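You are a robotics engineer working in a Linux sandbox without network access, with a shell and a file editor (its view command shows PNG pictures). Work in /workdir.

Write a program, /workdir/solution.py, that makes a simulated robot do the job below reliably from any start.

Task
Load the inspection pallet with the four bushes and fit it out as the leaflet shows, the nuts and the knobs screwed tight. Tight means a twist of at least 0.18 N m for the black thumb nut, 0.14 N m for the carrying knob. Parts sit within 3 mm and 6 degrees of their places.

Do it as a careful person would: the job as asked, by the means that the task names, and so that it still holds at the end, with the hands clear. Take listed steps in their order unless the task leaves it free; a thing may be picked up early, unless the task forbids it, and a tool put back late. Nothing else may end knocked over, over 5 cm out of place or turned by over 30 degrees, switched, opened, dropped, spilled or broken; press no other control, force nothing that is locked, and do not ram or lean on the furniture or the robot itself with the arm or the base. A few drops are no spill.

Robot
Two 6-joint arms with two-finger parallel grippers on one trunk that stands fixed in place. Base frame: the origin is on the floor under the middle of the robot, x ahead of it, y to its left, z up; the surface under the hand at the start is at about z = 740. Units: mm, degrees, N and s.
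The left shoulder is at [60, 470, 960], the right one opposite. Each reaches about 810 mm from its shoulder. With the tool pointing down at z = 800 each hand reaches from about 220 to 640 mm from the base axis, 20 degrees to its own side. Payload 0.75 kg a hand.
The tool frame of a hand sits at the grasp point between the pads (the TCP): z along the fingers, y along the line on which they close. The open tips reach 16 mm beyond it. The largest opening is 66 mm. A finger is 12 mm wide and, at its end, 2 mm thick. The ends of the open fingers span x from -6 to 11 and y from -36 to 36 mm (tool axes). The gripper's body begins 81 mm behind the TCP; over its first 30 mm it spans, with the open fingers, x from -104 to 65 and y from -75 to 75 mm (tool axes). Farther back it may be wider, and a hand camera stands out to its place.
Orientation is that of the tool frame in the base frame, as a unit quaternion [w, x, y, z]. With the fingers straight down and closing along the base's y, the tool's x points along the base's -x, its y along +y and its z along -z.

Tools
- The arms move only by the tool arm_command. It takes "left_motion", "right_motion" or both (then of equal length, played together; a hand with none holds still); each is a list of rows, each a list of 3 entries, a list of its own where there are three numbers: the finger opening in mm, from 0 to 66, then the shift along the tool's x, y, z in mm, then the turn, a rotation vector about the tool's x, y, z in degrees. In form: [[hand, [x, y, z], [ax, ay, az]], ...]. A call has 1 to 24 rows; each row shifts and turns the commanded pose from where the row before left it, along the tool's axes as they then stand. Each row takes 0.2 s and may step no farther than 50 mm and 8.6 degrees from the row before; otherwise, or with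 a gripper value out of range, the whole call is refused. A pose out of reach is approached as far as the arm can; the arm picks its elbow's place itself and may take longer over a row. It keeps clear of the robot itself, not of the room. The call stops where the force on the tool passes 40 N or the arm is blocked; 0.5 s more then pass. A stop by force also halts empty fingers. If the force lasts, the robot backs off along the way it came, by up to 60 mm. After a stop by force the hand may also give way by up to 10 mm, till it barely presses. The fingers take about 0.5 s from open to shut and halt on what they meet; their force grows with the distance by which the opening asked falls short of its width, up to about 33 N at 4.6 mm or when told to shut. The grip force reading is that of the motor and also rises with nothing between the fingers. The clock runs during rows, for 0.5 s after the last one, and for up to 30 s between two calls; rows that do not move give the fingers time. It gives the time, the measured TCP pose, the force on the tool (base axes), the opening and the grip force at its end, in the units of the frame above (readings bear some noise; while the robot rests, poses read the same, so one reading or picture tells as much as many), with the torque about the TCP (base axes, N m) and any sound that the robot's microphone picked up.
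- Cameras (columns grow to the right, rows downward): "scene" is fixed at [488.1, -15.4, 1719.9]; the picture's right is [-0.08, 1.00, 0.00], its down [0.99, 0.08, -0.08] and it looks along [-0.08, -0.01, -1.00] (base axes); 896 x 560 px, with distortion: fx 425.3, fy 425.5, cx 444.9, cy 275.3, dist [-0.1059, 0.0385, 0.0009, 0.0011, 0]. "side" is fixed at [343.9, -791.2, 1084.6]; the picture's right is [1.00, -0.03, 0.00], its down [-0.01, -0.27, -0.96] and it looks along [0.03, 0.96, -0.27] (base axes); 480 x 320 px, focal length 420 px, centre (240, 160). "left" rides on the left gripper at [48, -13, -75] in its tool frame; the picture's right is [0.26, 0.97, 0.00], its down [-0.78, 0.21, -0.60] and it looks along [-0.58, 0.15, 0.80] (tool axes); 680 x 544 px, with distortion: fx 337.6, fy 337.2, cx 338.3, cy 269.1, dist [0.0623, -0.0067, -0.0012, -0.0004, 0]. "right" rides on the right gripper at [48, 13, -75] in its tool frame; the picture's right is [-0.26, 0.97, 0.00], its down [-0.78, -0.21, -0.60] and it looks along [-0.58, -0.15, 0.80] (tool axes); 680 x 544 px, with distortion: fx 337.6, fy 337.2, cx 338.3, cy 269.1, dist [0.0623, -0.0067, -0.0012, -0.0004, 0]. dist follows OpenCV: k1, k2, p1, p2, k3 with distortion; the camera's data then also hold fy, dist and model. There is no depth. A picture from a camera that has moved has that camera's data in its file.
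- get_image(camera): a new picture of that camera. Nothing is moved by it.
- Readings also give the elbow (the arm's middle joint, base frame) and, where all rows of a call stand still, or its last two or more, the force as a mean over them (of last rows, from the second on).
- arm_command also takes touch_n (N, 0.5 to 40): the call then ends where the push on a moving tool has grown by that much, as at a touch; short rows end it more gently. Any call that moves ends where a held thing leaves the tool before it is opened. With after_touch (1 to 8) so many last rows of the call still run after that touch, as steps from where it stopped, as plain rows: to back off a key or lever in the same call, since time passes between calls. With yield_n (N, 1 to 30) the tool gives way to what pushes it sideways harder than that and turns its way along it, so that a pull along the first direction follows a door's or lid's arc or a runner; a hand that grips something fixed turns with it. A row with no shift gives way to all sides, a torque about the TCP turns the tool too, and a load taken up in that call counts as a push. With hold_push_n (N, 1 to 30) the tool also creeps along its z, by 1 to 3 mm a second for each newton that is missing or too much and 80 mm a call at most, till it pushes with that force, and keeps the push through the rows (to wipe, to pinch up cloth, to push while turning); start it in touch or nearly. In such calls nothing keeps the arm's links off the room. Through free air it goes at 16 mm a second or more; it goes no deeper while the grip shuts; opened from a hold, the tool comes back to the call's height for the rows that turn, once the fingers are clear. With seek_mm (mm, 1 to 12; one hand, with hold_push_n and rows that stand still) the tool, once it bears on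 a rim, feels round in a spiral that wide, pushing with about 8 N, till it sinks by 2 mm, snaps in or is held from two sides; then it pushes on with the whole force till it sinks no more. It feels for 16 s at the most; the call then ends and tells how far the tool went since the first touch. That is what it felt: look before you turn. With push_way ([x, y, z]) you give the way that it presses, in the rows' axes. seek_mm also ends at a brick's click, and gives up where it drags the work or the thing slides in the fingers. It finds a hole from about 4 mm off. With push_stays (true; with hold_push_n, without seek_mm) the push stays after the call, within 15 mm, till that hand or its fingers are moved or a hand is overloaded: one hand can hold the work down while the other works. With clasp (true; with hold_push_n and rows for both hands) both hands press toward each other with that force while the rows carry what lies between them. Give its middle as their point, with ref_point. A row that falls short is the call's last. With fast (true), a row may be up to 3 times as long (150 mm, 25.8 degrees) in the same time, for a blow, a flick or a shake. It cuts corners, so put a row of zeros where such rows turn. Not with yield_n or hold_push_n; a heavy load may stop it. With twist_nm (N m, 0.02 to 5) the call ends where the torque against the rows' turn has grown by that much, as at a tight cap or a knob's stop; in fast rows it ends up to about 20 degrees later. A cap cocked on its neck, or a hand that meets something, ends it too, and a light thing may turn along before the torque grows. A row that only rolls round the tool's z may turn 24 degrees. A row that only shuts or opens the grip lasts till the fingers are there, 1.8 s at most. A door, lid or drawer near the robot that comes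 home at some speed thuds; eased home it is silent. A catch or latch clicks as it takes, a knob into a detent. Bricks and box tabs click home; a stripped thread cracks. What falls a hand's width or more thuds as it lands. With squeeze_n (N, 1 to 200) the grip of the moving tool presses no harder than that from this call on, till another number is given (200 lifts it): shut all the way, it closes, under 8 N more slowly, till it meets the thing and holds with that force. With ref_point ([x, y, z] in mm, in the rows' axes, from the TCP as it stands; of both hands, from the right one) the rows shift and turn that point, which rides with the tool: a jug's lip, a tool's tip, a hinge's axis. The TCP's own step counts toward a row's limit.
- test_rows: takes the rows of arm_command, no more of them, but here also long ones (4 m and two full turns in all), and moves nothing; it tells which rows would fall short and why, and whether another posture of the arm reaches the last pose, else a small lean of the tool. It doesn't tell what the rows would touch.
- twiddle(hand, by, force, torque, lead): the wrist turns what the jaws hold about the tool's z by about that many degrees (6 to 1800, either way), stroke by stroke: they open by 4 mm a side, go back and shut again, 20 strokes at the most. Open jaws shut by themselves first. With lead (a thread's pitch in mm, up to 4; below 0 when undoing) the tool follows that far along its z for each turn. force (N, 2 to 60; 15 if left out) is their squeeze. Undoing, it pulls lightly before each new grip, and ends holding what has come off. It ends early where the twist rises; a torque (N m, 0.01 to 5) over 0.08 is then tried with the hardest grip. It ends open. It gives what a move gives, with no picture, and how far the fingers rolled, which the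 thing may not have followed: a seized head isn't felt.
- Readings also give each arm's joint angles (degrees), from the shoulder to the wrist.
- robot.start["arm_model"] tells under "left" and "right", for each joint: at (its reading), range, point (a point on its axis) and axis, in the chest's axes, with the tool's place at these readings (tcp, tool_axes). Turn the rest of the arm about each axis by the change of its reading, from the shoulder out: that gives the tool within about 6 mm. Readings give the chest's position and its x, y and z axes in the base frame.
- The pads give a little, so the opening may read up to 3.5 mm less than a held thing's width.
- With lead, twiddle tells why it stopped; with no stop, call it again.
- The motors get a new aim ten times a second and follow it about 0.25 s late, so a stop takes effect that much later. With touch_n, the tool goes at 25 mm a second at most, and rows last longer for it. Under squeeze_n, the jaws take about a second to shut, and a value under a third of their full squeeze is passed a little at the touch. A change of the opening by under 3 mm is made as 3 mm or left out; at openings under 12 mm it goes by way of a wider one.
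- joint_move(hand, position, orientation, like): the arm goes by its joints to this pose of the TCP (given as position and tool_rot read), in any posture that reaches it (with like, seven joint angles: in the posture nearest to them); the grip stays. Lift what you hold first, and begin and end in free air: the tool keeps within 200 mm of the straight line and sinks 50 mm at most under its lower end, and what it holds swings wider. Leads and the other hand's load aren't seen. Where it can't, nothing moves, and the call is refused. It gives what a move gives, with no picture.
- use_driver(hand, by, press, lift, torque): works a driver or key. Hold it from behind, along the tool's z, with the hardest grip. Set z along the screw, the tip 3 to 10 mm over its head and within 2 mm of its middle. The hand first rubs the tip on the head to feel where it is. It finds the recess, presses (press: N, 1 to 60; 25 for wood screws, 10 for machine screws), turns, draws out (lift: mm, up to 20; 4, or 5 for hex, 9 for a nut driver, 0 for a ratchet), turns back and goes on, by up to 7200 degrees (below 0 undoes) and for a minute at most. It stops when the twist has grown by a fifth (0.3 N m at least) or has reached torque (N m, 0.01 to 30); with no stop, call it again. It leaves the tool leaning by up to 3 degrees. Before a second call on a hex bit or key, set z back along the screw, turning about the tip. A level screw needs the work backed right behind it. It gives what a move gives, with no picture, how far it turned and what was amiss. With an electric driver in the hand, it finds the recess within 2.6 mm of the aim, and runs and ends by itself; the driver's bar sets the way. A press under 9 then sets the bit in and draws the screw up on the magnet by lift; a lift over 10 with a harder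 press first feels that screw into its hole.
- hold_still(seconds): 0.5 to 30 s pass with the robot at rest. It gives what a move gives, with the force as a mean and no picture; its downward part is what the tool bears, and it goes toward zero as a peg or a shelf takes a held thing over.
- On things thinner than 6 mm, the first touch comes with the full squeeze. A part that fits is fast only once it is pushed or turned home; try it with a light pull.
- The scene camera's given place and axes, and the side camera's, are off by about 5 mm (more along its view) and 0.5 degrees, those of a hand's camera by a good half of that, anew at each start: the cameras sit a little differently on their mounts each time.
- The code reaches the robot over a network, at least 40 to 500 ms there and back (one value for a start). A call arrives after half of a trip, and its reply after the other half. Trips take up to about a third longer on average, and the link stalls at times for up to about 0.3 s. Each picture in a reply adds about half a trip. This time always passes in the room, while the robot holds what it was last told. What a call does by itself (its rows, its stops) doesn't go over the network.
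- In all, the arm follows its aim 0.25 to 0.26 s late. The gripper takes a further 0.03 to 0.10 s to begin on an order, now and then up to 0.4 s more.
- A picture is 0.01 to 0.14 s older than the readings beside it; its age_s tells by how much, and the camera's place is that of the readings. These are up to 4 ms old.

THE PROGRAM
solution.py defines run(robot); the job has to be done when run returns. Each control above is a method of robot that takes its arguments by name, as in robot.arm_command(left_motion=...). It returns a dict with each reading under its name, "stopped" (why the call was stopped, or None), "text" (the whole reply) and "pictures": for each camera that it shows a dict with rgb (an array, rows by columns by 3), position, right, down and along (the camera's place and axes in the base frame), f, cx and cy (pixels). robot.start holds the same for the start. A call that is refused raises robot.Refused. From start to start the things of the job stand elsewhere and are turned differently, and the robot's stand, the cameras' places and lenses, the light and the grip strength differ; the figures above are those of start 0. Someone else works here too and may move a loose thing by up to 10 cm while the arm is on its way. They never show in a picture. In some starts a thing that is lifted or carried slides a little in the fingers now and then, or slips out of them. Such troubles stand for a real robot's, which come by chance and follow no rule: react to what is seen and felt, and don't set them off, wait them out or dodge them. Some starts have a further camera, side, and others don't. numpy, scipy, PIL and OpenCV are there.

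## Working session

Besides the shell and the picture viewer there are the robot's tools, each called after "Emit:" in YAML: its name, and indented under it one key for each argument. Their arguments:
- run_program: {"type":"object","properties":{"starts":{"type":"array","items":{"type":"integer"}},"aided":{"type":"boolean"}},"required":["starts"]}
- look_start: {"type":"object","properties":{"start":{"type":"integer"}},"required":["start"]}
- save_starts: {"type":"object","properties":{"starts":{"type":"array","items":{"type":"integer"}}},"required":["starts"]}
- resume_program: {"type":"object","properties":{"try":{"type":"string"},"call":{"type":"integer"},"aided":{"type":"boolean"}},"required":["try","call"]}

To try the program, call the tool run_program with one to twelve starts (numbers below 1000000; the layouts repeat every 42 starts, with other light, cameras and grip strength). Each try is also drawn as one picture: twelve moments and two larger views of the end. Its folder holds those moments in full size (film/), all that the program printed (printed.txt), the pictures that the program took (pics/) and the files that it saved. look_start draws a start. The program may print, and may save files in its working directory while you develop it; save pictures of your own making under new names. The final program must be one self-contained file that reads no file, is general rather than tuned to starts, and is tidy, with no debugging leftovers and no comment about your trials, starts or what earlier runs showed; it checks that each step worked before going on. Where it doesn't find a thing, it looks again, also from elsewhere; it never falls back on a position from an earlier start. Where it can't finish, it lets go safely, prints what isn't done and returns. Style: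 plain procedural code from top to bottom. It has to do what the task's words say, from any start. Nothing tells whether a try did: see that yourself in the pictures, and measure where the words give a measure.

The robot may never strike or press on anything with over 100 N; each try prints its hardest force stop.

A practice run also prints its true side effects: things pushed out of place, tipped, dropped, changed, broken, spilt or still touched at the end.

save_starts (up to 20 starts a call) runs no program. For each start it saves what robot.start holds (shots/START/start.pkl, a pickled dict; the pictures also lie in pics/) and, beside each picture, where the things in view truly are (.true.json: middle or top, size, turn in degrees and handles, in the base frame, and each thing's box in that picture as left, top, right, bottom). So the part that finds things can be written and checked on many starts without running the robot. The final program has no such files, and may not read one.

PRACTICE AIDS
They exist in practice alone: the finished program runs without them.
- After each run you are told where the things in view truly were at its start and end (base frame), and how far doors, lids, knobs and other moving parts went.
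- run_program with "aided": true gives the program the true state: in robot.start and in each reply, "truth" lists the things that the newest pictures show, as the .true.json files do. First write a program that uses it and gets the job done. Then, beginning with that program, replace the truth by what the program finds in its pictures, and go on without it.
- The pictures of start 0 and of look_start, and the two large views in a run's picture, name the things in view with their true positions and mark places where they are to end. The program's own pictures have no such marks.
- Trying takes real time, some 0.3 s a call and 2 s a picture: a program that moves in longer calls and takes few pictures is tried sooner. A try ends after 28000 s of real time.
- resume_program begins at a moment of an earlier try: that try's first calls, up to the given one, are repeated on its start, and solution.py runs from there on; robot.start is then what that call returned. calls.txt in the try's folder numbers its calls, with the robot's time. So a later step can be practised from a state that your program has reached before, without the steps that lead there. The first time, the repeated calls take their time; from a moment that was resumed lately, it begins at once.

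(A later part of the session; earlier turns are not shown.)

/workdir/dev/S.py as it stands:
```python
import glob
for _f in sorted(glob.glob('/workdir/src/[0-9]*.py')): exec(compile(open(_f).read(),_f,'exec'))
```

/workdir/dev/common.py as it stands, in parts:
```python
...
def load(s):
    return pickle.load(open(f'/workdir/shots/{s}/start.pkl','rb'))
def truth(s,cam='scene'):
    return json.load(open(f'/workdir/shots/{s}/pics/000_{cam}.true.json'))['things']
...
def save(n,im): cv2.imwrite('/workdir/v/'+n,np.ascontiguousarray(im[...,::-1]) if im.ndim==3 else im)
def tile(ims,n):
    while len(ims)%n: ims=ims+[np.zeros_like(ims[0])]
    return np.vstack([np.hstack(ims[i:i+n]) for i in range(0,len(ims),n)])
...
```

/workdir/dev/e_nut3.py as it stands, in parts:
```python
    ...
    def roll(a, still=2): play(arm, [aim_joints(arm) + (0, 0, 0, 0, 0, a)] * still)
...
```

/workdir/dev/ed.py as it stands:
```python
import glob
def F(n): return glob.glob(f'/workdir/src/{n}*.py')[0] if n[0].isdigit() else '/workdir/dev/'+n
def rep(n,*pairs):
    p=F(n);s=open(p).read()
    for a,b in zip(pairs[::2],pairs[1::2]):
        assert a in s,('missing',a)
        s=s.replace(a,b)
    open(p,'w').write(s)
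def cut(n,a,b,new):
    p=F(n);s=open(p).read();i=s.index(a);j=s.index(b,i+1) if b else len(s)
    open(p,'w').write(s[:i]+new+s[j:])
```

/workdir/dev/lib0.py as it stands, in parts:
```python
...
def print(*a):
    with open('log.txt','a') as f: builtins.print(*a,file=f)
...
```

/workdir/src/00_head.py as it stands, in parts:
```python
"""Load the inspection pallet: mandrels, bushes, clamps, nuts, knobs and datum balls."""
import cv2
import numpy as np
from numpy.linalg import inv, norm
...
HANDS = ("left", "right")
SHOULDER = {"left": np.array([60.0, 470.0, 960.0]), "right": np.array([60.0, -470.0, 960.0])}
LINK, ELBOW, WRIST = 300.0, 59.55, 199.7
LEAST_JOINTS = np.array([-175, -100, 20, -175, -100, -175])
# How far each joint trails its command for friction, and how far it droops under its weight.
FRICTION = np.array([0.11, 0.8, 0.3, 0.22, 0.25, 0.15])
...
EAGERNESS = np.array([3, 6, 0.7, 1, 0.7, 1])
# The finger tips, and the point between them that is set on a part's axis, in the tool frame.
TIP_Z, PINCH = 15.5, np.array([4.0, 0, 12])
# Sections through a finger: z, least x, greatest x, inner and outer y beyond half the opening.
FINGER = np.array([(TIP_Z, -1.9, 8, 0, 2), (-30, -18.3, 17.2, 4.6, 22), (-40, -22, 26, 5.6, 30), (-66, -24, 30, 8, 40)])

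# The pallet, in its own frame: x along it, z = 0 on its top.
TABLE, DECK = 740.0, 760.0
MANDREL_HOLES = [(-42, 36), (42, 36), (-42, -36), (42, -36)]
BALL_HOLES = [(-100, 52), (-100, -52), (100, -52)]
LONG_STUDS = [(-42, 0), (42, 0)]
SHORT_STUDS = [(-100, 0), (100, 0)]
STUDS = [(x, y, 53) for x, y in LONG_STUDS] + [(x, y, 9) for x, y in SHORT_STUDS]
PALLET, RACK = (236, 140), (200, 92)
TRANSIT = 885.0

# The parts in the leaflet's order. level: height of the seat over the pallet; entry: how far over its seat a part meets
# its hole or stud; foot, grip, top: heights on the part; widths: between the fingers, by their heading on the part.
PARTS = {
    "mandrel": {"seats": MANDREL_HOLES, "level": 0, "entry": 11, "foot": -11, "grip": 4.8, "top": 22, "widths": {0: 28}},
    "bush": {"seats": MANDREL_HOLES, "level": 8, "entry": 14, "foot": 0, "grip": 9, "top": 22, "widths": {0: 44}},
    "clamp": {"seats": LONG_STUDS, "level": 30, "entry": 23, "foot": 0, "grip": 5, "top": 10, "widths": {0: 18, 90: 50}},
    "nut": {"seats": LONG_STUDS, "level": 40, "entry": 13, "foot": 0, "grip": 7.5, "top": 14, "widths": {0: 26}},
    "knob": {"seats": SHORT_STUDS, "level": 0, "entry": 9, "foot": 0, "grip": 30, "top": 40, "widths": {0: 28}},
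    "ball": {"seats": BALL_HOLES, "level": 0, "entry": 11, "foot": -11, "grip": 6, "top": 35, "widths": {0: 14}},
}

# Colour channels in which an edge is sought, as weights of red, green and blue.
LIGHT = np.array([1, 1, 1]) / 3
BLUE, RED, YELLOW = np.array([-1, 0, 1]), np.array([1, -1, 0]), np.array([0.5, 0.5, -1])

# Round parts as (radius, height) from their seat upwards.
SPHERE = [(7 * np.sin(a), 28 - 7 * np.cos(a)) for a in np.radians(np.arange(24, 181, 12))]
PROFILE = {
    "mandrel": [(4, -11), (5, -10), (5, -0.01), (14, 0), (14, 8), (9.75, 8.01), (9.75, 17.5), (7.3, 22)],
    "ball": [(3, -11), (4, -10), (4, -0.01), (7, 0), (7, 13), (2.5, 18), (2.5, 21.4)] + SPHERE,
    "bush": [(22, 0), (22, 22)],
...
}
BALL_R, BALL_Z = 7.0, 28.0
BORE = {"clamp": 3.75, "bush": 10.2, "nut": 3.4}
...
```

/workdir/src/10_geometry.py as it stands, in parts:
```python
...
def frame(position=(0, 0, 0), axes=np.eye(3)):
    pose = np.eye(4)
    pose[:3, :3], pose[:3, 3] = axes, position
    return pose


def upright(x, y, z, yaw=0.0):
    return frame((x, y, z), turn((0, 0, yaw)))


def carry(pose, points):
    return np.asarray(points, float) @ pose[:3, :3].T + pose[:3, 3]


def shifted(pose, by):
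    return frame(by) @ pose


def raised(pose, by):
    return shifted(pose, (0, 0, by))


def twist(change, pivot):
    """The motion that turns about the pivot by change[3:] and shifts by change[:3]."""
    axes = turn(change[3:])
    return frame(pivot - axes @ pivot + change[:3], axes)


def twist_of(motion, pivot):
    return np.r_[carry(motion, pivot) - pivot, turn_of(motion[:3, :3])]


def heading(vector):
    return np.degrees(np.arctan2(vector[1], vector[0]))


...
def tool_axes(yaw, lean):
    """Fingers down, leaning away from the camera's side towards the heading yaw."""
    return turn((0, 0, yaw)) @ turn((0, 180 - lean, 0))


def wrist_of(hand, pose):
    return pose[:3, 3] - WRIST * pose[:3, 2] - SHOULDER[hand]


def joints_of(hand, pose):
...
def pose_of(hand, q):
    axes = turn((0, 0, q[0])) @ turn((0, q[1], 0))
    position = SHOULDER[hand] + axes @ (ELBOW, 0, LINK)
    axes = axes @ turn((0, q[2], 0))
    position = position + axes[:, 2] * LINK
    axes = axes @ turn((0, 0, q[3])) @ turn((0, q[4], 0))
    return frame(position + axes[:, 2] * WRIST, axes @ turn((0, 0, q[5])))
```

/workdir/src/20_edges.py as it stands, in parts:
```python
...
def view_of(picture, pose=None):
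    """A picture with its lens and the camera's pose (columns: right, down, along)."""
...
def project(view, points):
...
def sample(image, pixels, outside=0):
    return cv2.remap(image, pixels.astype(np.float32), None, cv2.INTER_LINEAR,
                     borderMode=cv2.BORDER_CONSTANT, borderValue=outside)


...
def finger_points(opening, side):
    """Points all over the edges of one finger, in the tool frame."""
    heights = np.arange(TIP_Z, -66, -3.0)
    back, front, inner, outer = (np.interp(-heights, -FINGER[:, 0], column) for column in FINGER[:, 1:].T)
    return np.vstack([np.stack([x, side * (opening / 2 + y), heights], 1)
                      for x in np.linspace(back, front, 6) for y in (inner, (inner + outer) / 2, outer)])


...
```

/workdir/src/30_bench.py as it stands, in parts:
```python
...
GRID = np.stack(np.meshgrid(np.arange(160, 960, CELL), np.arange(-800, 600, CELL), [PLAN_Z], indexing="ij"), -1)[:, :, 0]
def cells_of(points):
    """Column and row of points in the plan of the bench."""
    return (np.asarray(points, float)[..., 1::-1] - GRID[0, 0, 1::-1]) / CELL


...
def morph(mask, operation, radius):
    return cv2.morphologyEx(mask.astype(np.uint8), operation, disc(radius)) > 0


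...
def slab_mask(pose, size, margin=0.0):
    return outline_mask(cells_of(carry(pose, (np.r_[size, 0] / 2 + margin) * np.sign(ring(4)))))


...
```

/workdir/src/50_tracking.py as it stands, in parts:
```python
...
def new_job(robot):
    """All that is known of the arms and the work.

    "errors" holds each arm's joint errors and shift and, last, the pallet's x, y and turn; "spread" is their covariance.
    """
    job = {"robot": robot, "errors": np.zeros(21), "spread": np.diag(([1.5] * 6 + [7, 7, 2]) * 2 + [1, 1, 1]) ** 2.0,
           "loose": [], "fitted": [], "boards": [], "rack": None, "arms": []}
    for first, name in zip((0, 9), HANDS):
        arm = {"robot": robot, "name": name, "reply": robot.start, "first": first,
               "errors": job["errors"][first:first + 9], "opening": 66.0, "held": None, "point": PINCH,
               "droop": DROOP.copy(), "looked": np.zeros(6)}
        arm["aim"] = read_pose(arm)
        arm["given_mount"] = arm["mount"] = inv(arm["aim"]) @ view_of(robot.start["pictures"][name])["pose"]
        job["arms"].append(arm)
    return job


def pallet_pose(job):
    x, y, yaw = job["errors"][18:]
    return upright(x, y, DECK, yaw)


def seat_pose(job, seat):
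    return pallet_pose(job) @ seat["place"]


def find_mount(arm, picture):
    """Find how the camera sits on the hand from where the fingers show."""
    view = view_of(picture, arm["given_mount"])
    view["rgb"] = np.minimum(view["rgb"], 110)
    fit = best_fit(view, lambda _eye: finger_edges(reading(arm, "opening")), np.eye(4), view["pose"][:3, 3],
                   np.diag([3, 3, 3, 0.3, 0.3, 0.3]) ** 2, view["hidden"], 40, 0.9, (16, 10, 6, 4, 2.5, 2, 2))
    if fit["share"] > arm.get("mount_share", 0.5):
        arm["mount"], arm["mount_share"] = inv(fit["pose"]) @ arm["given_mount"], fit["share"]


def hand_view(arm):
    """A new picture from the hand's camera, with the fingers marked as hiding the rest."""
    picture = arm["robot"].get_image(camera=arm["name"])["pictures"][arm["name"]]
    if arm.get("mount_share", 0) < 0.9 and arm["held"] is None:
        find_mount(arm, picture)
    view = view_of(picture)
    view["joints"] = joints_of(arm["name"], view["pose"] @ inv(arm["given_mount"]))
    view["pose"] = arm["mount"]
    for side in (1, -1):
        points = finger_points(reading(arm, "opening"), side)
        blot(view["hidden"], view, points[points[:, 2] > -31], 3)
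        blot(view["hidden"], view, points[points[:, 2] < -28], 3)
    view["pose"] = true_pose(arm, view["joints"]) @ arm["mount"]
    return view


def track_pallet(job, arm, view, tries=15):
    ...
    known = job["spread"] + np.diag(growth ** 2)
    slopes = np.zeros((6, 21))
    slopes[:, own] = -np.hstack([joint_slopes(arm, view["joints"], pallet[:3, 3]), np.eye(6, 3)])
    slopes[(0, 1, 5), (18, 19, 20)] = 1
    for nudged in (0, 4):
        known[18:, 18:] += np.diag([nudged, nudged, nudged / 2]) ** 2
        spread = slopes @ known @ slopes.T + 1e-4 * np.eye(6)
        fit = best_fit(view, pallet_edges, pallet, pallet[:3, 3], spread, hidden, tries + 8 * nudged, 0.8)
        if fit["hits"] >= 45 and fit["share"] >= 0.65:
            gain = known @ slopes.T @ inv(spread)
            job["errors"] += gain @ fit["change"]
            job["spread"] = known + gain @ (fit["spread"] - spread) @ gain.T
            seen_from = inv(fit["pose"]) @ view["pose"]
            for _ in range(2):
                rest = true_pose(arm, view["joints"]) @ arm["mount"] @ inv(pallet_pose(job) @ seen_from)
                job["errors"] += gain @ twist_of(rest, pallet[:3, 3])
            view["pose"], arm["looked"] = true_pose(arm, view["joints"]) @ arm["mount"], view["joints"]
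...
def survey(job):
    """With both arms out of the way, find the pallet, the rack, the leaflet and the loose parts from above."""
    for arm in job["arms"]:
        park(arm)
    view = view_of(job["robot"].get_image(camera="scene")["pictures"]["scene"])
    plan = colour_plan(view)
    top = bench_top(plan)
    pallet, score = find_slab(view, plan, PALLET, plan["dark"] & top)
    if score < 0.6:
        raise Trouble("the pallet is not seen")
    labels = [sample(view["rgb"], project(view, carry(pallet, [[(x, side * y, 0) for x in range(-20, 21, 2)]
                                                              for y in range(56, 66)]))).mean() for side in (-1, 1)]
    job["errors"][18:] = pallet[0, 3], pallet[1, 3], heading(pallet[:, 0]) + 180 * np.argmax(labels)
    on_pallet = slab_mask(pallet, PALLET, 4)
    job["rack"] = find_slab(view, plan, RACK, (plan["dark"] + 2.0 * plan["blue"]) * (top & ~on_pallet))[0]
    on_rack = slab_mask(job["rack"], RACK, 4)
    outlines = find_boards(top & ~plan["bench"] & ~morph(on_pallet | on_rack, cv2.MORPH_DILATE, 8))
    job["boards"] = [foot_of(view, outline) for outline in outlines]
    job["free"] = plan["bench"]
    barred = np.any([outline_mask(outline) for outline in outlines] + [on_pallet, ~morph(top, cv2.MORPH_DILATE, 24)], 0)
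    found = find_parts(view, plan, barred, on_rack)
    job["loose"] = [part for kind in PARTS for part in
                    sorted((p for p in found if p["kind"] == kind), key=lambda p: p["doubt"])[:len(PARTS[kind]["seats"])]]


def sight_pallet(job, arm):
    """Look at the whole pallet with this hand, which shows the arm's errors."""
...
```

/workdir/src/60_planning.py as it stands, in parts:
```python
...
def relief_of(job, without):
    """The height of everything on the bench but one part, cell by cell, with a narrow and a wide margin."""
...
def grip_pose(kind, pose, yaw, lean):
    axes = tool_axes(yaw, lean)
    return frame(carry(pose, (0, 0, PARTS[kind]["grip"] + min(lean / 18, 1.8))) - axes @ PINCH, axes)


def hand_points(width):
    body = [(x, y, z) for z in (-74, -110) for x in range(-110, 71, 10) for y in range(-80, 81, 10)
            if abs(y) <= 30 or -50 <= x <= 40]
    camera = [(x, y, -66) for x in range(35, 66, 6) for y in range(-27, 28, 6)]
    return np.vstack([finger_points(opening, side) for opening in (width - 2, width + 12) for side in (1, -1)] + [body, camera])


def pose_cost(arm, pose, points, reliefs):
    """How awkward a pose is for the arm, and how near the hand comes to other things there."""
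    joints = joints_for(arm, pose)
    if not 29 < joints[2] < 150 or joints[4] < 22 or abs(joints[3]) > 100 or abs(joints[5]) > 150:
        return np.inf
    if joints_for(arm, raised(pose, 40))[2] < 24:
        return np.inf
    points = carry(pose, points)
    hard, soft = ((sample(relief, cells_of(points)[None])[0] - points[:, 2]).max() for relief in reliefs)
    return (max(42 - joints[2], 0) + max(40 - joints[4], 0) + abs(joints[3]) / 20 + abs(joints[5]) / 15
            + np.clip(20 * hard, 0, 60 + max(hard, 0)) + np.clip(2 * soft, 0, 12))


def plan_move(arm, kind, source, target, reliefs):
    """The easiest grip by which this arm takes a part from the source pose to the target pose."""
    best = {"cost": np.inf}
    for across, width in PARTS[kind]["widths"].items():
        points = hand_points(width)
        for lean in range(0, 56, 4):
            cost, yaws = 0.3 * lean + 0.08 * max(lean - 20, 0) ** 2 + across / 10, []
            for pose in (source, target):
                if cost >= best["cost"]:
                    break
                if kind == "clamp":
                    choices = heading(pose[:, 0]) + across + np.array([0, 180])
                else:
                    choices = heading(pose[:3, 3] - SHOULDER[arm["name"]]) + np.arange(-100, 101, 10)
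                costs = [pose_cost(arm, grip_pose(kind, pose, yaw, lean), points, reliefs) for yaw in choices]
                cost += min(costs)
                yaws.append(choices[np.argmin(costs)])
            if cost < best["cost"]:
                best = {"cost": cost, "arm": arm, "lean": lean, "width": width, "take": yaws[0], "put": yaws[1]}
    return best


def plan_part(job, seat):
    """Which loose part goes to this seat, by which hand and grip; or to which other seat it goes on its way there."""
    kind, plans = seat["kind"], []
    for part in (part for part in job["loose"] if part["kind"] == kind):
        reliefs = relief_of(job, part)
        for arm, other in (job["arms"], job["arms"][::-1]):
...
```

```bash
cd /workdir; cp -r src /tmp/src_ctx3; cat > /tmp/e.py <<'E'
import sys; sys.path.insert(0,'/workdir/dev')
from ed import *
cut('00','# How far each joint trails','# The finger tips','''# Each joint: how far it trails its command for friction, how far it droops, how quickly it takes up its lead against
# friction, by what part of a row it lags behind the quickest joint, and its stiffness in N m a degree.
FRICTION = np.array([0.11, 0.9, 0.3, 0.22, 0.25, 0.15])
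DROOP = np.array([0, 0.8, 0, 0, 0, 0])
EAGERNESS = np.array([3, 6, 0.7, 1, 0.7, 1])
LAG = np.array([0.3, 0, 0.03, 0.06, 0.47, 0.2])
STIFFNESS = np.radians([43, 265, 227, 78, 37, 10.4])
''')
rep('00','740.0, 760.0','740.0, 761.0','(x, y, 53)','(x, y, 52)','(x, y, 9) for','(x, y, 10) for')
cut('00','# The parts in the leaflet','# Colour channels','''# The parts in the leaflet's order. level: height of the seat over the pallet; entry: how far over its seat a part meets
# its hole or stud; foot, grip, top: heights on the part; widths: between the fingers, by their heading on the part.
PARTS = {
    "mandrel": {"seats": MANDREL_HOLES, "level": 0, "entry": 12, "foot": -12, "grip": 4.8, "top": 21, "widths": {0: 28}},
    "bush": {"seats": MANDREL_HOLES, "level": 8, "entry": 13, "foot": 0, "grip": 9, "top": 22, "widths": {0: 44}},
    "clamp": {"seats": LONG_STUDS, "level": 30, "entry": 22, "foot": 0, "grip": 5, "top": 10, "widths": {0: 18, 90: 50}},
    "nut": {"seats": LONG_STUDS, "level": 40, "entry": 12, "foot": 0, "grip": 7.5, "top": 14, "widths": {0: 26}},
    "knob": {"seats": SHORT_STUDS, "level": 0, "entry": 10, "foot": 0, "grip": 29, "top": 40, "widths": {0: 28}},
    "ball": {"seats": BALL_HOLES, "level": 0, "entry": 12, "foot": -12, "grip": 6, "top": 34, "widths": {0: 14}},
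}
# Threaded parts: how far over the seat the thread takes, and the twist that makes them tight (N m).
THREADS = {"nut": {"start": 6.0, "tight": 0.18}, "knob": {"start": 7.5, "tight": 0.14}}
PITCH = 1.0

''')
rep('00','28 - 7 * np.cos(a)','27 - 7 * np.cos(a)','[(4, -11), (5, -10),','[(4, -12), (5, -11),','(9.75, 17.5), (7.3, 22)','(9.75, 17), (7.3, 21.3)',
 '[(3, -11), (4, -10), (4, -0.01), (7, 0), (7, 13), (2.5, 18), (2.5, 21.4)]','[(3, -12), (4, -11), (4, -0.01), (7, 0), (7, 12), (2.5, 17), (2.5, 20.4)]','7.0, 28.0','7.0, 27.0')
E
python3 /tmp/e.py
cat > src/40_motion.py <<'E'


# ---------------------------------------------------------------- moving the arms

class Trouble(Exception):
    """A step did not work."""


def reading(arm, name):
    return np.array(arm["reply"][arm["name"] + "_" + name], float)


def read_pose(arm):
    return frame(reading(arm, "position"), Rotation.from_quat(np.roll(reading(arm, "tool_rot"), -1)).as_matrix())


def take_reply(arm, reply):
    """Keep the readings; the joint angles are refined by the finer reading of the tool's position."""
    arm["reply"] = reply
    joints = np.delete(reading(arm, "joint angles"), 2)
    position = pose_of(arm["name"], joints)[:3, 3]
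    slopes = np.stack([(pose_of(arm["name"], joints + 0.01 * e)[:3, 3] - position) / 0.01 for e in np.eye(6)], 1)
    arm["joints"] = joints + np.linalg.pinv(slopes) @ (reading(arm, "position") - position)


def true_pose(arm, joints=None):
    """Where the tool is, once the errors that the pictures have shown are added to the readings."""
    joints = arm["joints"] if joints is None else joints
    return shifted(pose_of(arm["name"], joints + arm["errors"][:6]), arm["errors"][6:])


def joints_for(arm, pose):
    return joints_of(arm["name"], shifted(pose, -arm["errors"][6:])) - arm["errors"][:6]


def joint_slopes(arm, joints, pivot):
    """The tool's twist about the pivot for a degree of each joint."""
    back = inv(true_pose(arm, joints))
    return np.stack([twist_of(true_pose(arm, joints + 0.01 * e) @ back, pivot) / 0.01 for e in np.eye(6)], 1)


def working_point(arm):
    """The foot of the held part, or else the point between the finger tips."""
    return carry(true_pose(arm), arm["point"])


def miss_of(arm, goal):
    return carry(goal, arm["point"]) - working_point(arm)


def play(arm, aims):
    """Command the arm through these joint angles."""
    rows, poses = [], [arm["aim"]]
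    for joints in aims:
        begin = poses[-1]
        whole = twist_of(inv(begin) @ pose_of(arm["name"], joints), np.zeros(3))
        count = int(max(norm(whole[:3]) / 45, norm(whole[3:]) / 8.4)) + 1
        for k in range(count):
            poses.append(begin @ twist(whole * (k + 1) / count, np.zeros(3)))
            step = twist_of(inv(poses[-2]) @ poses[-1], np.zeros(3)).round(5)
            rows.append([arm["opening"], step[:3].tolist(), step[3:].tolist()])
    for first in range(0, len(rows), 24):
        take_reply(arm, arm["robot"].arm_command(**{arm["name"] + "_motion": rows[first:first + 24]}))
        arm["aim"] = poses[min(first + 24, len(rows))]
        if arm["reply"]["stopped"]:
            arm["aim"] = read_pose(arm)
            raise Trouble(f"the {arm['name']} arm was stopped: {arm['reply']['stopped']}")


def set_grip(arm, opening):
    arm["opening"] = float(min(opening, 66))
    play(arm, [joints_of(arm["name"], arm["aim"])] * 2)


def line_to(arm, goal, step):
    """Joint angles along the straight way to the goal."""
    begin = true_pose(arm)
    whole = twist_of(goal @ inv(begin), begin[:3, 3])
    count = int(max(norm(whole[:3]), 4 * norm(whole[3:])) / step) + 1
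    return [joints_for(arm, twist(whole * (k + 1) / count, begin[:3, 3]) @ begin) for k in range(count)]


def follow(arm, path, learn=0.35, push=0.0):
    """Go through the joint angles, leading each joint against its friction, and take the lead off at the end.

    In free air, where the arm ends shows its droop and friction; in touch, it can be made to push down (N).
    """
    bias = -arm["droop"] - push * np.degrees(joint_slopes(arm, arm["joints"], working_point(arm))[2]) / 1000 / STIFFNESS
    path = np.maximum(path, LEAST_JOINTS)
    steps = np.diff(np.vstack([arm["joints"], path, path[-1]]), axis=0)
    lead, aims = np.zeros(6), []
    for joints, step, next_step in zip(path, steps, steps[1:]):
        lead = np.clip(lead + EAGERNESS * step, -arm["friction"], arm["friction"])
        aims.append(joints + lead + LAG * next_step + bias)
    play(arm, aims + [aims[-1], path[-1] + bias])
    excess = learn * np.clip(arm["joints"] - path[-1], -1, 1)
    arm["droop"] += excess
    arm["friction"][1] = np.clip(arm["friction"][1] - excess[1] * lead[1] / arm["friction"][1], 0.4, 1.8)


def steer(arm, goal, step=5.0):
    """Go straight to the goal through free air."""
    follow(arm, line_to(arm, goal, step))


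def fine_joints(arm, shift):
    """Joint angles that shift the working point a little without the shoulder, which sticks too hard for that."""
    slopes = joint_slopes(arm, arm["joints"], working_point(arm)) * (1, 0, 1, 1, 1, 1)
    slopes[3:] *= 0.2
    return arm["joints"] + np.linalg.pinv(slopes)[:, :3] @ shift


def settle(arm, goal, across, height=2.0):
    """Shift the working point through free air until it is this close to where the goal puts it."""
    for _ in range(8):
        miss = miss_of(arm, goal)
        if norm(miss[:2]) < across and abs(miss[2]) < height:
            break
        if norm(miss) > 9:
            steer(arm, goal)
        else:
            follow(arm, [fine_joints(arm, miss)])
        across, height = 1.1 * across, 1.1 * height


def rise(arm, height):
    """Lift the tool to this height, drawing it in where the arm would be stretched straight."""
    pose = true_pose(arm)
    if pose[2, 3] < height - 8:
        steer(arm, raised(pose, height - pose[2, 3]), 15)


def travel(arm, goal, height=TRANSIT, learn=0.35):
    """Up, across and down to the goal. The wrist goes straight and its joints turn evenly."""
    rise(arm, height)
    name, begin = arm["name"], arm["joints"]
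    end = np.maximum(joints_for(arm, raised(goal, max(height - goal[2, 3], 0))), LEAST_JOINTS)
    ends = [pose_of(name, begin), pose_of(name, end)]
    count = int(max(norm(ends[1][:3, 3] - ends[0][:3, 3]) / 25, norm(end - begin) / 7)) + 2
    path = []
    for share in np.sin(np.linspace(0, np.pi / 2, count + 1)[1:]) ** 2:
        wrist = (1 - share) * wrist_of(name, ends[0]) + share * wrist_of(name, ends[1])
        joints = begin + share * (end - begin)
        for _ in range(3):
            joints[:3] = joints_of(name, frame(SHOULDER[name] + wrist + (0, 0, WRIST)))[:3]
            wrist[2] += (1 - share) * ends[0][2, 3] + share * ends[1][2, 3] - pose_of(name, joints)[2, 3]
        path.append(joints)
    path += [joints_for(arm, raised(goal, above))
             for above in np.arange(0, max(height - goal[2, 3], 0) ** 0.67, 2.5)[::-1] ** 1.5]
    follow(arm, path, learn)


def park(arm):
    side = np.sign(SHOULDER[arm["name"]][1])
    goal = frame(SHOULDER[arm["name"]] + (200, 180 * side, 10), tool_axes(42 * side, 0))
    if norm(goal[:3, 3] - true_pose(arm)[:3, 3]) > 40:
        travel(arm, goal, TRANSIT + 20, 0)
E
cat > /tmp/e.py <<'E'
import sys; sys.path.insert(0,'/workdir/dev')
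from ed import *
rep('50','''        arm = {"robot": robot, "name": name, "reply": robot.start, "first": first,
               "errors": job["errors"][first:first + 9], "opening": 66.0, "held": None, "point": PINCH,
               "droop": DROOP.copy(), "looked": np.zeros(6)}
''','''        arm = {"robot": robot, "name": name, "first": first, "errors": job["errors"][first:first + 9],
               "opening": 66.0, "held": None, "point": PINCH, "droop": DROOP.copy(), "friction": FRICTION.copy(),
               "looked": np.zeros(6), "mount_share": 0.5, "sighted": False}
        take_reply(arm, robot.start)
''','arm.get("mount_share", 0.5)','arm["mount_share"]','arm.get("mount_share", 0)','arm["mount_share"]',
'if fit["hits"] >= 45 and fit["share"] >= 0.65:','if fit["hits"] >= 22 and fit["share"] >= (0.65 if fit["hits"] >= 45 else 0.85):')
E
python3 /tmp/e.py; ls shots | wc -l; ls shots/0/pics; python3 -c "
import json;print([(t['name'],t['centre']) for t in json.load(open('/workdir/shots/3/pics/000_scene.true.json'))['things']])"
```

```text
40
000_left.json
000_left.png
000_left.true.json
000_right.json
000_right.png
000_right.true.json
000_scene.json
000_scene.png
000_scene.true.json
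000_side.json
000_side.png
000_side.true.json
[('inspection pallet', [509.0, -165.0, 777.0]), ('blue mandrel', [363.0, -342.0, 764.0]), ('turned bush', [429.0, 96.0, 751.0]), ('blue mandrel', [361.0, -396.0, 764.0]), ('turned bush', [504.0, 92.0, 751.0]), ('blue mandrel', [417.0, -344.0, 764.0]), ('turned bush', [597.0, 14.0, 751.0]), ('blue mandrel', [415.0, -398.0, 764.0]), ('turned bush', [440.0, 12.0, 751.0]), ('datum ball', [471.0, -346.0, 771.0]), ('datum ball', [469.0, -400.0, 771.0]), ('datum ball', [525.0, -349.0, 771.0]), ('bridge clamp', [333.0, -168.0, 745.0]), ('bridge clamp', [372.0, -53.0, 745.0]), ('black thumb nut', [390.0, -245.0, 747.0]), ('carrying knob', [445.0, -512.0, 760.0])]
```

```bash
cd /workdir; cat > /tmp/e.py <<'E'
import sys; sys.path.insert(0,'/workdir/dev')
from ed import *
rep('00','np.array([4.0, 0, 12])','np.array([3.0, 0, 12])')
cut('60','def pose_cost',None,'''def pose_cost(arm, pose, points, reliefs):
    """How awkward a pose is for the arm, and how near the hand comes to other things there."""
    joints = joints_for(arm, pose)
    if not 29 < joints[2] < 150 or joints[4] < 22 or abs(joints[3]) > 100 or abs(joints[5]) > 150:
        return np.inf
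    if joints_for(arm, raised(pose, 40))[2] < 24:
        return np.inf
    points = carry(pose, points)
    hard, soft = ((sample(relief, cells_of(points)[None])[0] - points[:, 2]).max() for relief in reliefs)
    return (max(56 - joints[2], 0) ** 2 / 25 + max(36 - joints[4], 0) + abs(joints[3]) / 20 + abs(joints[5]) / 20
            + np.clip(20 * hard, 0, 60 + max(hard, 0)) + np.clip(2 * soft, 0, 10))


def plan_move(arm, kind, source, target, reliefs, sweep=0):
    """The easiest grip by which this arm takes a part from the source to the target and there turns it by sweep."""
    best = {"cost": np.inf}
    for across, width in PARTS[kind]["widths"].items():
        points = hand_points(width)
        for lean in LEANS:
            cost, yaws = 0.3 * lean + 0.03 * max(lean - 20, 0) ** 2 + across / 10, []
            for pose in (source, target):
                if cost >= best["cost"]:
                    break
                if kind == "clamp":
                    choices = heading(pose[:, 0]) + across + np.array([0, 180])
                else:
                    choices = heading(pose[:3, 3] - SHOULDER[arm["name"]]) + np.arange(100, -101, -10)
                costs = [pose_cost(arm, grip_pose(kind, pose, yaw, lean), points, reliefs) for yaw in choices]
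                if pose is target:
                    costs = [max(costs[k:k + sweep // 10 + 1]) for k in range(len(costs) - sweep // 10)]
                cost += min(costs)
                yaws.append(choices[np.argmin(costs)])
            if cost < best["cost"]:
                best = {"cost": cost, "arm": arm, "lean": lean, "width": width, "take": yaws[0], "put": yaws[1]}
    return best


def plan_strokes(job, arm, seat, leans):
    """The lean, and the first and last heading, of the longest easy stroke round a threaded part."""
    kind, pose, reliefs = seat["kind"], seat_pose(job, seat), relief_of(job, None)
    points, best = hand_points(PARTS[kind]["widths"][0] + 2), (0,)
    for lean in leans:
        merit = 0
        for yaw in heading(pose[:3, 3] - SHOULDER[arm["name"]]) + np.arange(150, -151, -5):
            if merit <= 0:
                merit, first = 0, yaw
            merit += 34 - 0.15 * lean - pose_cost(arm, grip_pose(kind, pose, yaw, lean), points, reliefs)
            best = max(best, (merit, lean, first, yaw))
    if best[0] <= 0:
        raise Trouble(f"the {arm['name']} hand has no room to turn the {kind}")
    return best[1:]


def bench_stops(job, kind):
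    """Free places on the bench near the robot's middle, as seats."""
    room = morph(job["free"] & (relief_of(job, None)[0] <= TABLE), cv2.MORPH_ERODE, 36)
    spots = GRID[room] * (1, 1, 0) + (0, 0, TABLE)
    stops = []
    while len(spots) and len(stops) < 3:
        spot = spots[np.max([norm(spots - SHOULDER[name], axis=1) for name in HANDS], 0).argmin()]
        stops.append({"kind": kind, "place": inv(pallet_pose(job)) @ upright(*spot), "entry": 0})
        spots = spots[norm(spots - spot, axis=1) > 50]
    return stops


def plan_part(job, seat):
    """Which loose part goes to this seat, by which hand and grip; or where it is set down for the other hand."""
    kind, target, plans = seat["kind"], seat_pose(job, seat), []
    sweep = 60 if kind in THREADS else 0
    parts = [(part, relief_of(job, part)) for part in job["loose"] if part["kind"] == kind]
    for part, reliefs in parts:
        plans += [dict(plan_move(arm, kind, part["pose"], target, reliefs, sweep), part=part, seat=seat)
                  for arm in job["arms"]]
    best = min(plans, key=lambda plan: plan["cost"], default={"cost": np.inf})
    if best["cost"] > 50:
        pegged = PARTS[kind]["foot"] < 0
        stops = [s for s in job["open"][1:] if s["kind"] == kind] if pegged else bench_stops(job, kind)
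        for (part, reliefs), stop, (arm, other) in product(parts, stops, (job["arms"], job["arms"][::-1])):
            plan = plan_move(arm, kind, part["pose"], seat_pose(job, stop), reliefs)
            if plan["cost"] + 30 < best["cost"]:
                plan["cost"] += 30 + plan_move(other, kind, seat_pose(job, stop), target, reliefs, sweep)["cost"]
                best = min(best, dict(plan, part=part, seat=stop), key=lambda plan: plan["cost"])
    if best["cost"] == np.inf:
        raise Trouble(f"no {kind} is seen within reach")
    return best
''')
rep('00','TRANSIT = 885.0','TRANSIT = 885.0\nLEANS = range(0, 56, 4)','import cv2\n','from itertools import product\n\nimport cv2\n')
rep('50','''    job["free"] = plan["bench"]
''','','''[:len(PARTS[kind]["seats"])]]
''','''[:len(PARTS[kind]["seats"])]]
    job["free"] = np.any([morph(plan["bench"], cv2.MORPH_CLOSE, 10)]
                         + [slab_mask(part["pose"], (76, 76)) & top for part in job["loose"]], 0)
''')
E
python3 /tmp/e.py
cat > dev/t_plan.py <<'E'
import sys,time; sys.path.insert(0,'/workdir/dev')
exec(open('/workdir/dev/S.py').read())
from common import load,truth
KN={'blue mandrel':('mandrel',760),'turned bush':('bush',740),'datum ball':('ball',760),'bridge clamp':('clamp',740),'black thumb nut':('nut',740),'carrying knob':('knob',740)}
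park=lambda a:None
def mk(s):
    class R:
        start=load(s)
        def get_image(self,camera): return self.start
    job=new_job(R())
    job["open"] = [{"kind": kind, "place": upright(x, y, part["level"], 90),'entry':part['entry']} for kind, part in PARTS.items() for x, y in part["seats"]]
    try: survey(job)
    except Trouble as e: print(s,e); return
    T=truth(s); job['errors'][18:]=*T[0]['centre'][:2],T[0]['yaw']
    for cam in ('scene','left','right'):
      for t in truth(s,cam):
        if t['name'] in KN:
            k,z=KN[t['name']]
            if not any(p['kind']==k and norm(p['pose'][:2,3]-t['centre'][:2])<20 for p in job['loose']): job['loose'].append({'kind':k,'pose':upright(*t['centre'][:2],z,t['yaw'])})
    return job
if __name__=='__main__':
  for s in map(int,sys.argv[1:]):
    job=mk(s); out=[]; t0=time.time()
    if job is None: continue
    while job['open']:
        seat=job['open'][0]
        try: p=plan_part(job,seat)
        except Trouble: out.append(seat['kind'][:2]+(':NONE' if any(q['kind']==seat['kind'] for q in job['loose']) else ':-')); job['fitted'].append(job['open'].pop(0)); continue
        job['loose']=[q for q in job['loose'] if q is not p['part']]
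        w='%s%s%d/%d'%(seat['kind'][:2],p['arm']['name'][0].upper(),p['cost'],p['lean'])
        if p['seat'] is seat:
            if seat['kind'] in THREADS:
                try: l,a,b=plan_strokes(job,p['arm'],seat,LEANS); w+='(%d:%d)'%(l,a-b)
                except Trouble: w+='(NO)'
            job['fitted'].append(job['open'].pop(0))
        else: w+='RELAY'; job['loose'].append({'kind':seat['kind'],'pose':seat_pose(job,p['seat'])})
        if p['cost']>32 or seat['kind'] in THREADS: out.append(w)
    print(s,' '.join(out),'%.0fs'%(time.time()-t0),flush=True)
E
(python3 dev/t_plan.py $(seq 0 19) > /tmp/p1.txt 2>&1 &) ; python3 dev/t_plan.py $(seq 20 39) > /tmp/p2.txt 2>&1; sleep 20; cat /tmp/p1.txt /tmp/p2.txt
```

```text
0 maR453/52 maL443/44 maR680/20 maR730/28 buL373/28 buL146/40 buL388/36 buL54/40 clL384/36 clR478/24RELAY clL163/44 nuL495/40(NO) nuR483/36RELAY nuL256/36(44:45) knR348/8(NO) knL14/16(20:165) baR423/48 baR739/12 baR737/40 17s
1 maR44/36 maR83/52 maR198/24 buR45/36 nuL16/12(20:150) nuR18/8(16:160) knL1/0(0:300) knR220/20(0:300) baR55/24RELAY baR38/32 5s
2 maR284/8 maR332/0 maR338/0 maR410/32 buR42/36 nuR11/0(0:300) nu:- knR238/24(0:300) knR631/0(44:5) baR248/52 baR367/0 baR620/24 6s
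3 buR33/32 buL41/4RELAY buR70/44 nuR9/0(0:300) nuR80/20(0:300) knR15/8(16:150) kn:- 4s
4 maR333/44 maR432/44 maR372/16 maR393/28 buR34/32 buR63/36 buL63/28RELAY buL92/36RELAY clR41/32 clR262/12 nuR238/36(32:100) nu:- knR109/36(36:25) knR345/0(NO) baR516/40 baR393/28 baR517/52 12s
5 maR565/24RELAY maL89/52 maR636/28 maR506/24 maR601/20 buL166/52 buR366/24 buL179/52 buR273/36 clL82/52 clR377/28 nuL266/24(52:5) nuR290/8(NO) knR358/0RELAY knL31/28(32:99) knR665/0(NO) baR355/28RELAY baR332/28 baR611/20 21s
6 maR40/32 buL43/8RELAY clR36/28 clL67/24RELAY nuR30/24(28:100) nuR21/8(12:180) knL24/28(32:90) knR1/0(0:300) baR105/24RELAY baL59/44 5s
7 buL50/20RELAY nuR13/16(12:180) nuR21/16(0:300) knL21/32(32:90) knR5/0(0:300) baR48/24 3s
8 buR56/40 nuR15/12(16:160) nuR15/0(0:300) knR24/16(24:120) knR1/0(0:300) baR35/24 3s
9 maL329/32 maL431/48 maL486/52 maR628/12 buL161/48 buL105/20 buL488/28 clL38/0 clL306/36 nuL51/20(20:110) nuL313/32(NO) knR59/20RELAY knL6/0(0:105) knR383/32(NO) baR492/40RELAY baL451/48 baR678/0 22s
10 maR313/36 maR320/12 maR325/16 maR354/0 buL45/0RELAY buL48/36 clR45/28 nuR30/28(32:110) nuR297/12(8:200) knR317/12RELAY knL13/20(28:115) knR630/0(NO) baR463/28RELAY baL43/32 baR390/28 baR515/52 16s
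11 maR213/20 maR344/20 maR202/20 maR265/24 buR161/20 buL44/0RELAY clR107/20 nuR11/0(4:290) nuR99/20(20:15) knR16/12(16:160) knR337/20(NO) baR286/20 baR316/4 baR447/20 11s
12 buR43/36 clL45/36 nuL22/16(24:140) nuR17/0(0:300) knL9/20(0:300) knR2/0(0:300) baR47/20RELAY 4s
13 clR38/32 nuR22/16(24:150) nuR14/0(0:300) knL9/20(28:130) knR23/32(0:300) baR63/12RELAY 4s
14 nuL11/0(0:300) nuR31/28(32:105) knL1/0(0:300) knR13/16(20:145) baL36/32 baR39/4RELAY 4s
15 buL34/32 buL46/20RELAY clL123/44RELAY nuR18/8(12:190) nuR19/0(0:300) knR23/16(20:120) knR44/36(0:300) baR38/24 3s
16 maR189/48 maR551/48 maR348/44 maR736/0 buR142/48 buR363/20 buL39/36 buR386/32 clR145/24RELAY clL86/52 clL413/36RELAY clR344/4 nuR279/12(48:5) nuR565/20(NO) knR27/20(24:90) knR347/0(NO) baR134/48RELAY baL48/40 baR372/12 baR734/0 14s
20 buR37/32 buL40/0RELAY nuR23/28(28:110) nuR19/8(12:190) knL19/28(24:125) knR4/0(0:300) baR69/20RELAY 4s
21 maR35/28 maR151/0 buL32/32 clR48/36 nuR13/12(16:160) nuR8/0(0:300) knR27/24(24:100) kn:- baR42/12RELAY 4s
22 maR385/28 maR383/20 maR395/44 maR431/48 buL386/36 buL410/0RELAY buR380/32 buL307/28 buL393/36 clL383/40 clR568/20 nuR346/24(NO) nuL368/4RELAY nuR335/16(NO) knL206/36(36:45) kn:- baR332/36RELAY baL54/40 baR276/52 baR737/8 16s
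23 maR327/8 maR368/0 maR370/0 maR448/0 buL42/8RELAY clR49/32 nuR31/20(0:300) nu:- knL109/32(32:110) knR628/0(40:25) baR367/16 baR368/0 baR654/0 7s
24 buR128/36 clL47/0RELAY nuR25/20(28:130) nuR18/0(0:300) knL47/36(12:180) knR1/0(0:300) baR50/20RELAY 5s
25 maR32/32 buL36/32 clL38/28 nuL14/20(16:170) nuR11/0(0:300) knL9/20(0:300) knR1/0(0:300) baR53/20RELAY 4s
26 buR238/36 buL327/32 clL221/44 nuR20/20(16:160) nuR28/32(0:300) knR23/24(24:100) knR7/0(0:300) baR136/32 4s
27 maR47/36 buR34/32 clL53/40 nuL18/16(24:130) nuL43/36(36:80) knL11/24(0:300) knR16/20(28:120) baR73/8RELAY baL41/40 baR66/44 4s
28 buL86/40RELAY clR65/32 nuR19/0(0:300) nuR21/16(0:300) knR4/4(0:300) knR129/16(0:300) 3s
29 maR358/0 maR368/0 maR382/32 maR399/32 buR349/0 buR360/16 buR346/24 buR374/28 clR351/12 clR353/0 nuR439/36(NO) nuR500/24(NO) knR92/0RELAY knL62/40(40:54) knR344/0(NO) baR120/36 baR34/36 baR353/4 17s
30 buL53/20RELAY clL47/0RELAY nuR15/12(16:160) nuR11/0(0:300) knR17/16(24:120) knR1/0(0:300) baR45/24 4s
31 maR363/24 maR396/32 maR427/44 maR445/48 buL159/44 buR384/32 buL346/24 buR394/32 clL387/24 clL472/40RELAY clR374/32 nuL344/24(52:15) nuR381/36(NO) knR78/16RELAY knL34/32(32:80) knR561/20(NO) baR295/52RELAY baL38/40 baR307/52 baR734/0 20s
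32 maR267/24 maR288/8 maR352/4 maR375/0 buR42/36 buL38/36 clR128/0 nuL27/24(28:110) nu:- knL8/16(8:200) knR530/36(40:20) baR410/12RELAY baR373/12 baR496/44 6s
33 maR96/20 maR92/20 maR147/20 buR162/32 buL294/16 buL422/36 nuR21/24(20:150) nuR21/0(4:290) knR117/36(36:49) knR182/20(20:70) baR280/40 baR220/20 baR257/20 8s
34 maR32/32 nuL10/12(16:170) nuR11/4(0:300) knL8/16(0:300) knR1/0(0:300) baR50/20RELAY 4s
35 clR41/32 nuR7/0(0:300) nuR13/0(0:300) knR1/0(0:300) knR2/0(0:300) 3s
36 buR36/32 buR46/36 clR49/36 nuR11/0(0:300) nuR24/20(0:300) knR2/4(0:300) knR1/0(0:300) 3s
37 maR60/40 buR38/36 buL51/8RELAY buL49/20RELAY clR55/40 clR54/40 nuR35/32(36:90) nuR16/16(24:135) knR120/40(52:15) knR7/4(0:300) baR174/48 7s
38 clL56/8RELAY nuR13/8(16:170) nuR8/0(0:300) knR25/20(24:100) knR7/0(0:300) baR45/12RELAY 4s
39 maR59/12RELAY maR34/28 buL57/0RELAY clL50/40 nuR53/40(40:70) nuR32/28(32:105) knL2/4(0:300) knR15/20(20:125) baR66/36RELAY baR32/36 7s
```

```bash
cd /workdir; python3 - <<'E'
import sys; sys.path.insert(0,'/workdir/dev')
from ed import *
rep('t_plan.py',"    T=truth(s);","    job['boards']=[b for b in job['boards'] if b[0][0,3]>400]\n    T=truth(s);","if p['cost']>32 or seat['kind'] in THREADS: out.append(w)","if p['cost']>45 or 'NO' in w or ('(' in w and a-b<95): out.append(w)")
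E
(python3 dev/t_plan.py $(seq 0 19) > /tmp/p1.txt 2>&1 &) ; python3 dev/t_plan.py $(seq 20 39) > /tmp/p2.txt 2>&1; sleep 8; cat /tmp/p1.txt /tmp/p2.txt
```

```text
0 buR46/36 baR139/40 4s
1 buR45/36 baR55/24RELAY 4s
2 nu:- 3s
3 buR70/44 nuR80/20(0:300) kn:- 4s
4 maR46/32 buL57/28RELAY nu:- knR109/36(36:25) baR148/40 5s
5 clL62/24RELAY 4s
6 clL67/24RELAY knL24/28(32:90) baR105/24RELAY baL59/44 5s
7 buL50/20RELAY knL21/32(32:90) baR48/24 4s
8 buR56/40 3s
9 maR45/12RELAY clR49/40 knR45/4RELAY baR65/12RELAY baR53/40 12s
10 maR51/32 buL45/0RELAY buL48/36 clR45/28 baR107/28RELAY 11s
11  3s
12 clL45/36 baR47/20RELAY 4s
13 baR63/12RELAY 4s
14  4s
15 buL46/20RELAY clL123/44RELAY 4s
16 knR26/20(24:90) baR83/12RELAY baL48/40 4s
17 buR45/32 clL47/36 nuL50/36(36:80) baR47/20RELAY 7s
18 buL72/36RELAY nu:- 3s
19 maR46/16RELAY maR39/32 buL34/32 clR34/28 nuL12/12(16:170) nuL21/28(32:100) knL1/0(0:300) knR6/12(16:145) baR56/4RELAY baR58/4RELAY 9s
20 baR69/20RELAY 7s
21 clR48/36 kn:- 4s
22 buL52/0RELAY buL47/36 nuL45/0RELAY kn:- baR98/24RELAY baL48/24 5s
23 nu:- 3s
24 buR128/36 clL47/0RELAY knL47/36(12:180) baR50/20RELAY 5s
25 baR53/20RELAY 4s
26 buR238/36 buL327/32 clL221/44 baR136/32 5s
27 maR47/36 clL53/40 nuL43/36(36:80) baR73/8RELAY baR66/44 5s
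28 buL86/40RELAY clR65/32 3s
29  3s
30 buL53/20RELAY clL47/0RELAY baR45/24 4s
31 baR52/16RELAY 4s
32 nu:- 3s
33 maR96/20 maR92/20 maR147/20 knR182/20(20:70) baR214/20RELAY baR218/20 baR257/20 5s
34 baR50/20RELAY 4s
35  3s
36 buR46/36 clR49/36 3s
37 maR60/40 buL51/8RELAY buL49/20RELAY clR55/40 clR54/40 nuR35/32(36:90) knR120/40(52:15) baR174/48 7s
38 clL56/8RELAY baR45/12RELAY 4s
39 maR59/12RELAY buL57/0RELAY clL50/40 nuR53/40(40:70) baR66/36RELAY 8s
```

```bash
cd /workdir; cat > /tmp/a.py <<'E'
import sys; sys.path.insert(0,'/workdir/dev')
exec(open('/workdir/dev/S.py').read())
from common import *
ims=[]
for s in range(40):
    st=load(s)
    if 'side' not in st['pictures']: continue
    p=st['pictures']['side']; v=view_of(p)
    for h in HANDS:
        T=read_pose({'reply':st,'name':h})
        c=project(v,carry(T,[(0,0,-150),(0,0,20),(100,0,-100),(-110,0,-100)]))
        d=norm(T[:3,3]-v['pose'][:3,3])
        if (c>0).all() and (c<(480,320)).all():
            X,Z=np.meshgrid(np.arange(-130,110,.5),np.arange(-190,30,.5))
            im=sample(p['rgb'],project(v,carry(T,np.stack([X,0*X,Z],-1))))
            im=(255*(im/255)**.6).astype(np.uint8)
            for q in hand_points(54): cv2.circle(im,(int((q[0]+130)*2),int((q[2]+190)*2)),1,(255,0,0),-1)
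            e=carry(inv(T),v['pose'][:3,3]); ims.append((d+3*abs(e[0])+2*abs(e[2]+80),im,s,e.round()))
ims.sort(key=lambda a:a[0]); print([a[2:] for a in ims[:3]])
save('m.png',tile([a[1] for a in ims[:3]],3))
E
python3 /tmp/a.py
```

```text
[(0, array([   0., -702.,  -91.])), (3, array([  52.,  545., -186.])), (25, array([-59., 910., -70.]))]
```

View /workdir/v/m.png

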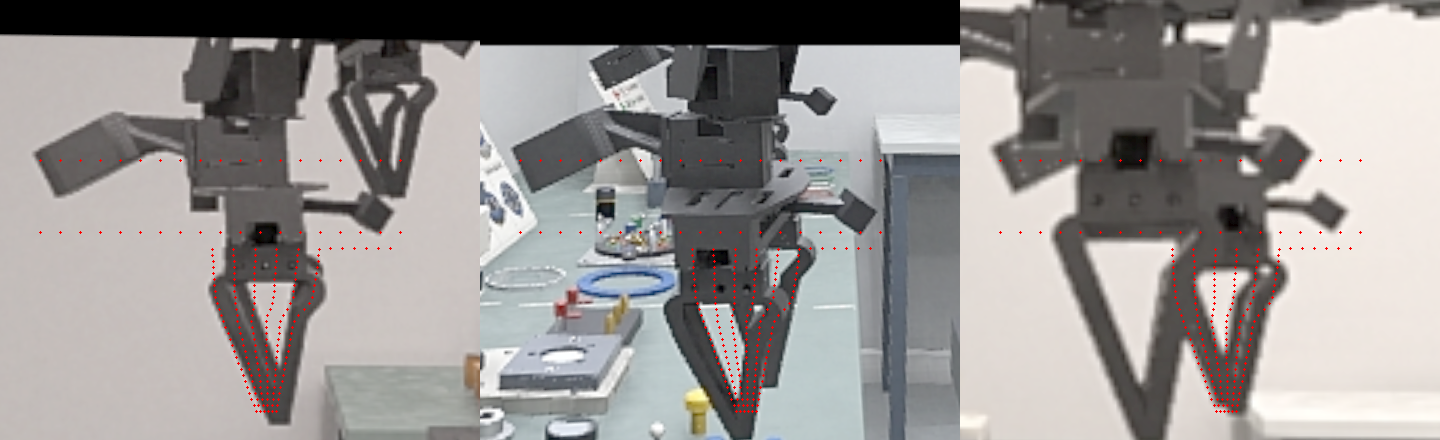

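```bash
cd /workdir; python3 - <<'E'
import sys; sys.path.insert(0,'/workdir/dev')
from ed import *
cut('60','def hand_points','def pose_cost','''def hand_points(arm, width):
    """Points all over the underside of a hand whose fingers open and shut on this width, in the tool frame."""
    rail = [(x, y, z) for x, z in ((-38, -99), (-22, -79), (0, -79), (22, -79), (35, -99)) for y in range(-77, 78, 7)]
    housing = [(x, y, z) for x, z in ((-104, -95), (-85, -103), (-113, -115)) for y in range(-24, 25, 6)]
    camera = [arm["mount"][:3, 3] + (x, y, z) for x, z in ((-4, -6), (7, 4), (18, -8)) for y in range(-12, 13, 4)]
    fingers = [finger_points(opening, side) for opening in (width - 2, width + 12) for side in (1, -1)]
    return np.vstack(fingers + [rail, housing, camera])


''')
rep('60','hand_points(width)','hand_points(arm, width)','hand_points(PARTS','hand_points(arm, PARTS')
rep('00','(-40, -22, 26, 5.6, 30), (-66, -24, 30, 8, 40)]','(-45, -27, 26, 6, 30), (-66, -22, 22, 8, 40)]')
rep('t_plan.py',"b[0][0,3]>400]","b[0][0,3]>430 and abs(heading(b[0][:,0]))<35]")
E
(python3 dev/t_plan.py $(seq 0 19) > /tmp/p3.txt 2>&1 &) ; python3 dev/t_plan.py $(seq 20 39) > /tmp/p4.txt 2>&1; sleep 8; cat /tmp/p3.txt /tmp/p4.txt | sed 's/ [a-z][a-z]:-//g; s/ [0-9]*s$//' | grep ' [a-z]'
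```

```text
0 buR46/36 baR139/40
1 buR45/36 baR55/24RELAY
3 buR70/44
4 maR46/32 buL57/28RELAY knR109/36(36:25) baR147/44
5 clL62/24RELAY
6 clL67/24RELAY knL24/28(32:90) baR105/24RELAY baL59/44
7 buL50/20RELAY knL21/32(32:90)
8 buR56/40
9 maR45/12RELAY clR49/40 knR45/4RELAY baR65/12RELAY baR53/40
10 maR51/32 buL45/0RELAY buL48/36 clR45/28 baR101/24RELAY
12 clL45/36 baR47/20RELAY
13 baR53/32
15 buL46/20RELAY clL123/44RELAY
16 knR26/20(24:90) baR83/12RELAY baL48/40
17 buR45/32 clL47/36 nuL50/36(36:80) baR47/20RELAY
18 buL72/36RELAY
20 baR69/20RELAY
21 clR48/36
22 buL52/0RELAY buL47/36 nuL45/0RELAY baR98/24RELAY baL48/24
24 buR126/36 clL47/0RELAY knL47/36(12:180) baR49/36
25 baR53/20RELAY
26 buR238/36 buL327/32 clL79/20RELAY baR136/32
27 maR47/36 clL53/40 nuL43/36(36:80) baR73/8RELAY baR66/44
28 buL86/40RELAY clR65/32
30 buL53/20RELAY clL47/0RELAY
31 baR52/16RELAY
32 baR48/32
34 baR50/20RELAY
36 buR46/36 clR49/36
37 maR60/40 buL51/8RELAY buL49/20RELAY clR55/40 clR54/40 nuR35/32(36:90) knR120/40(52:15) baR166/48
38 clL56/8RELAY
39 maR59/12RELAY buL57/0RELAY clL50/40 nuR53/40(40:70) baR66/36RELAY
```

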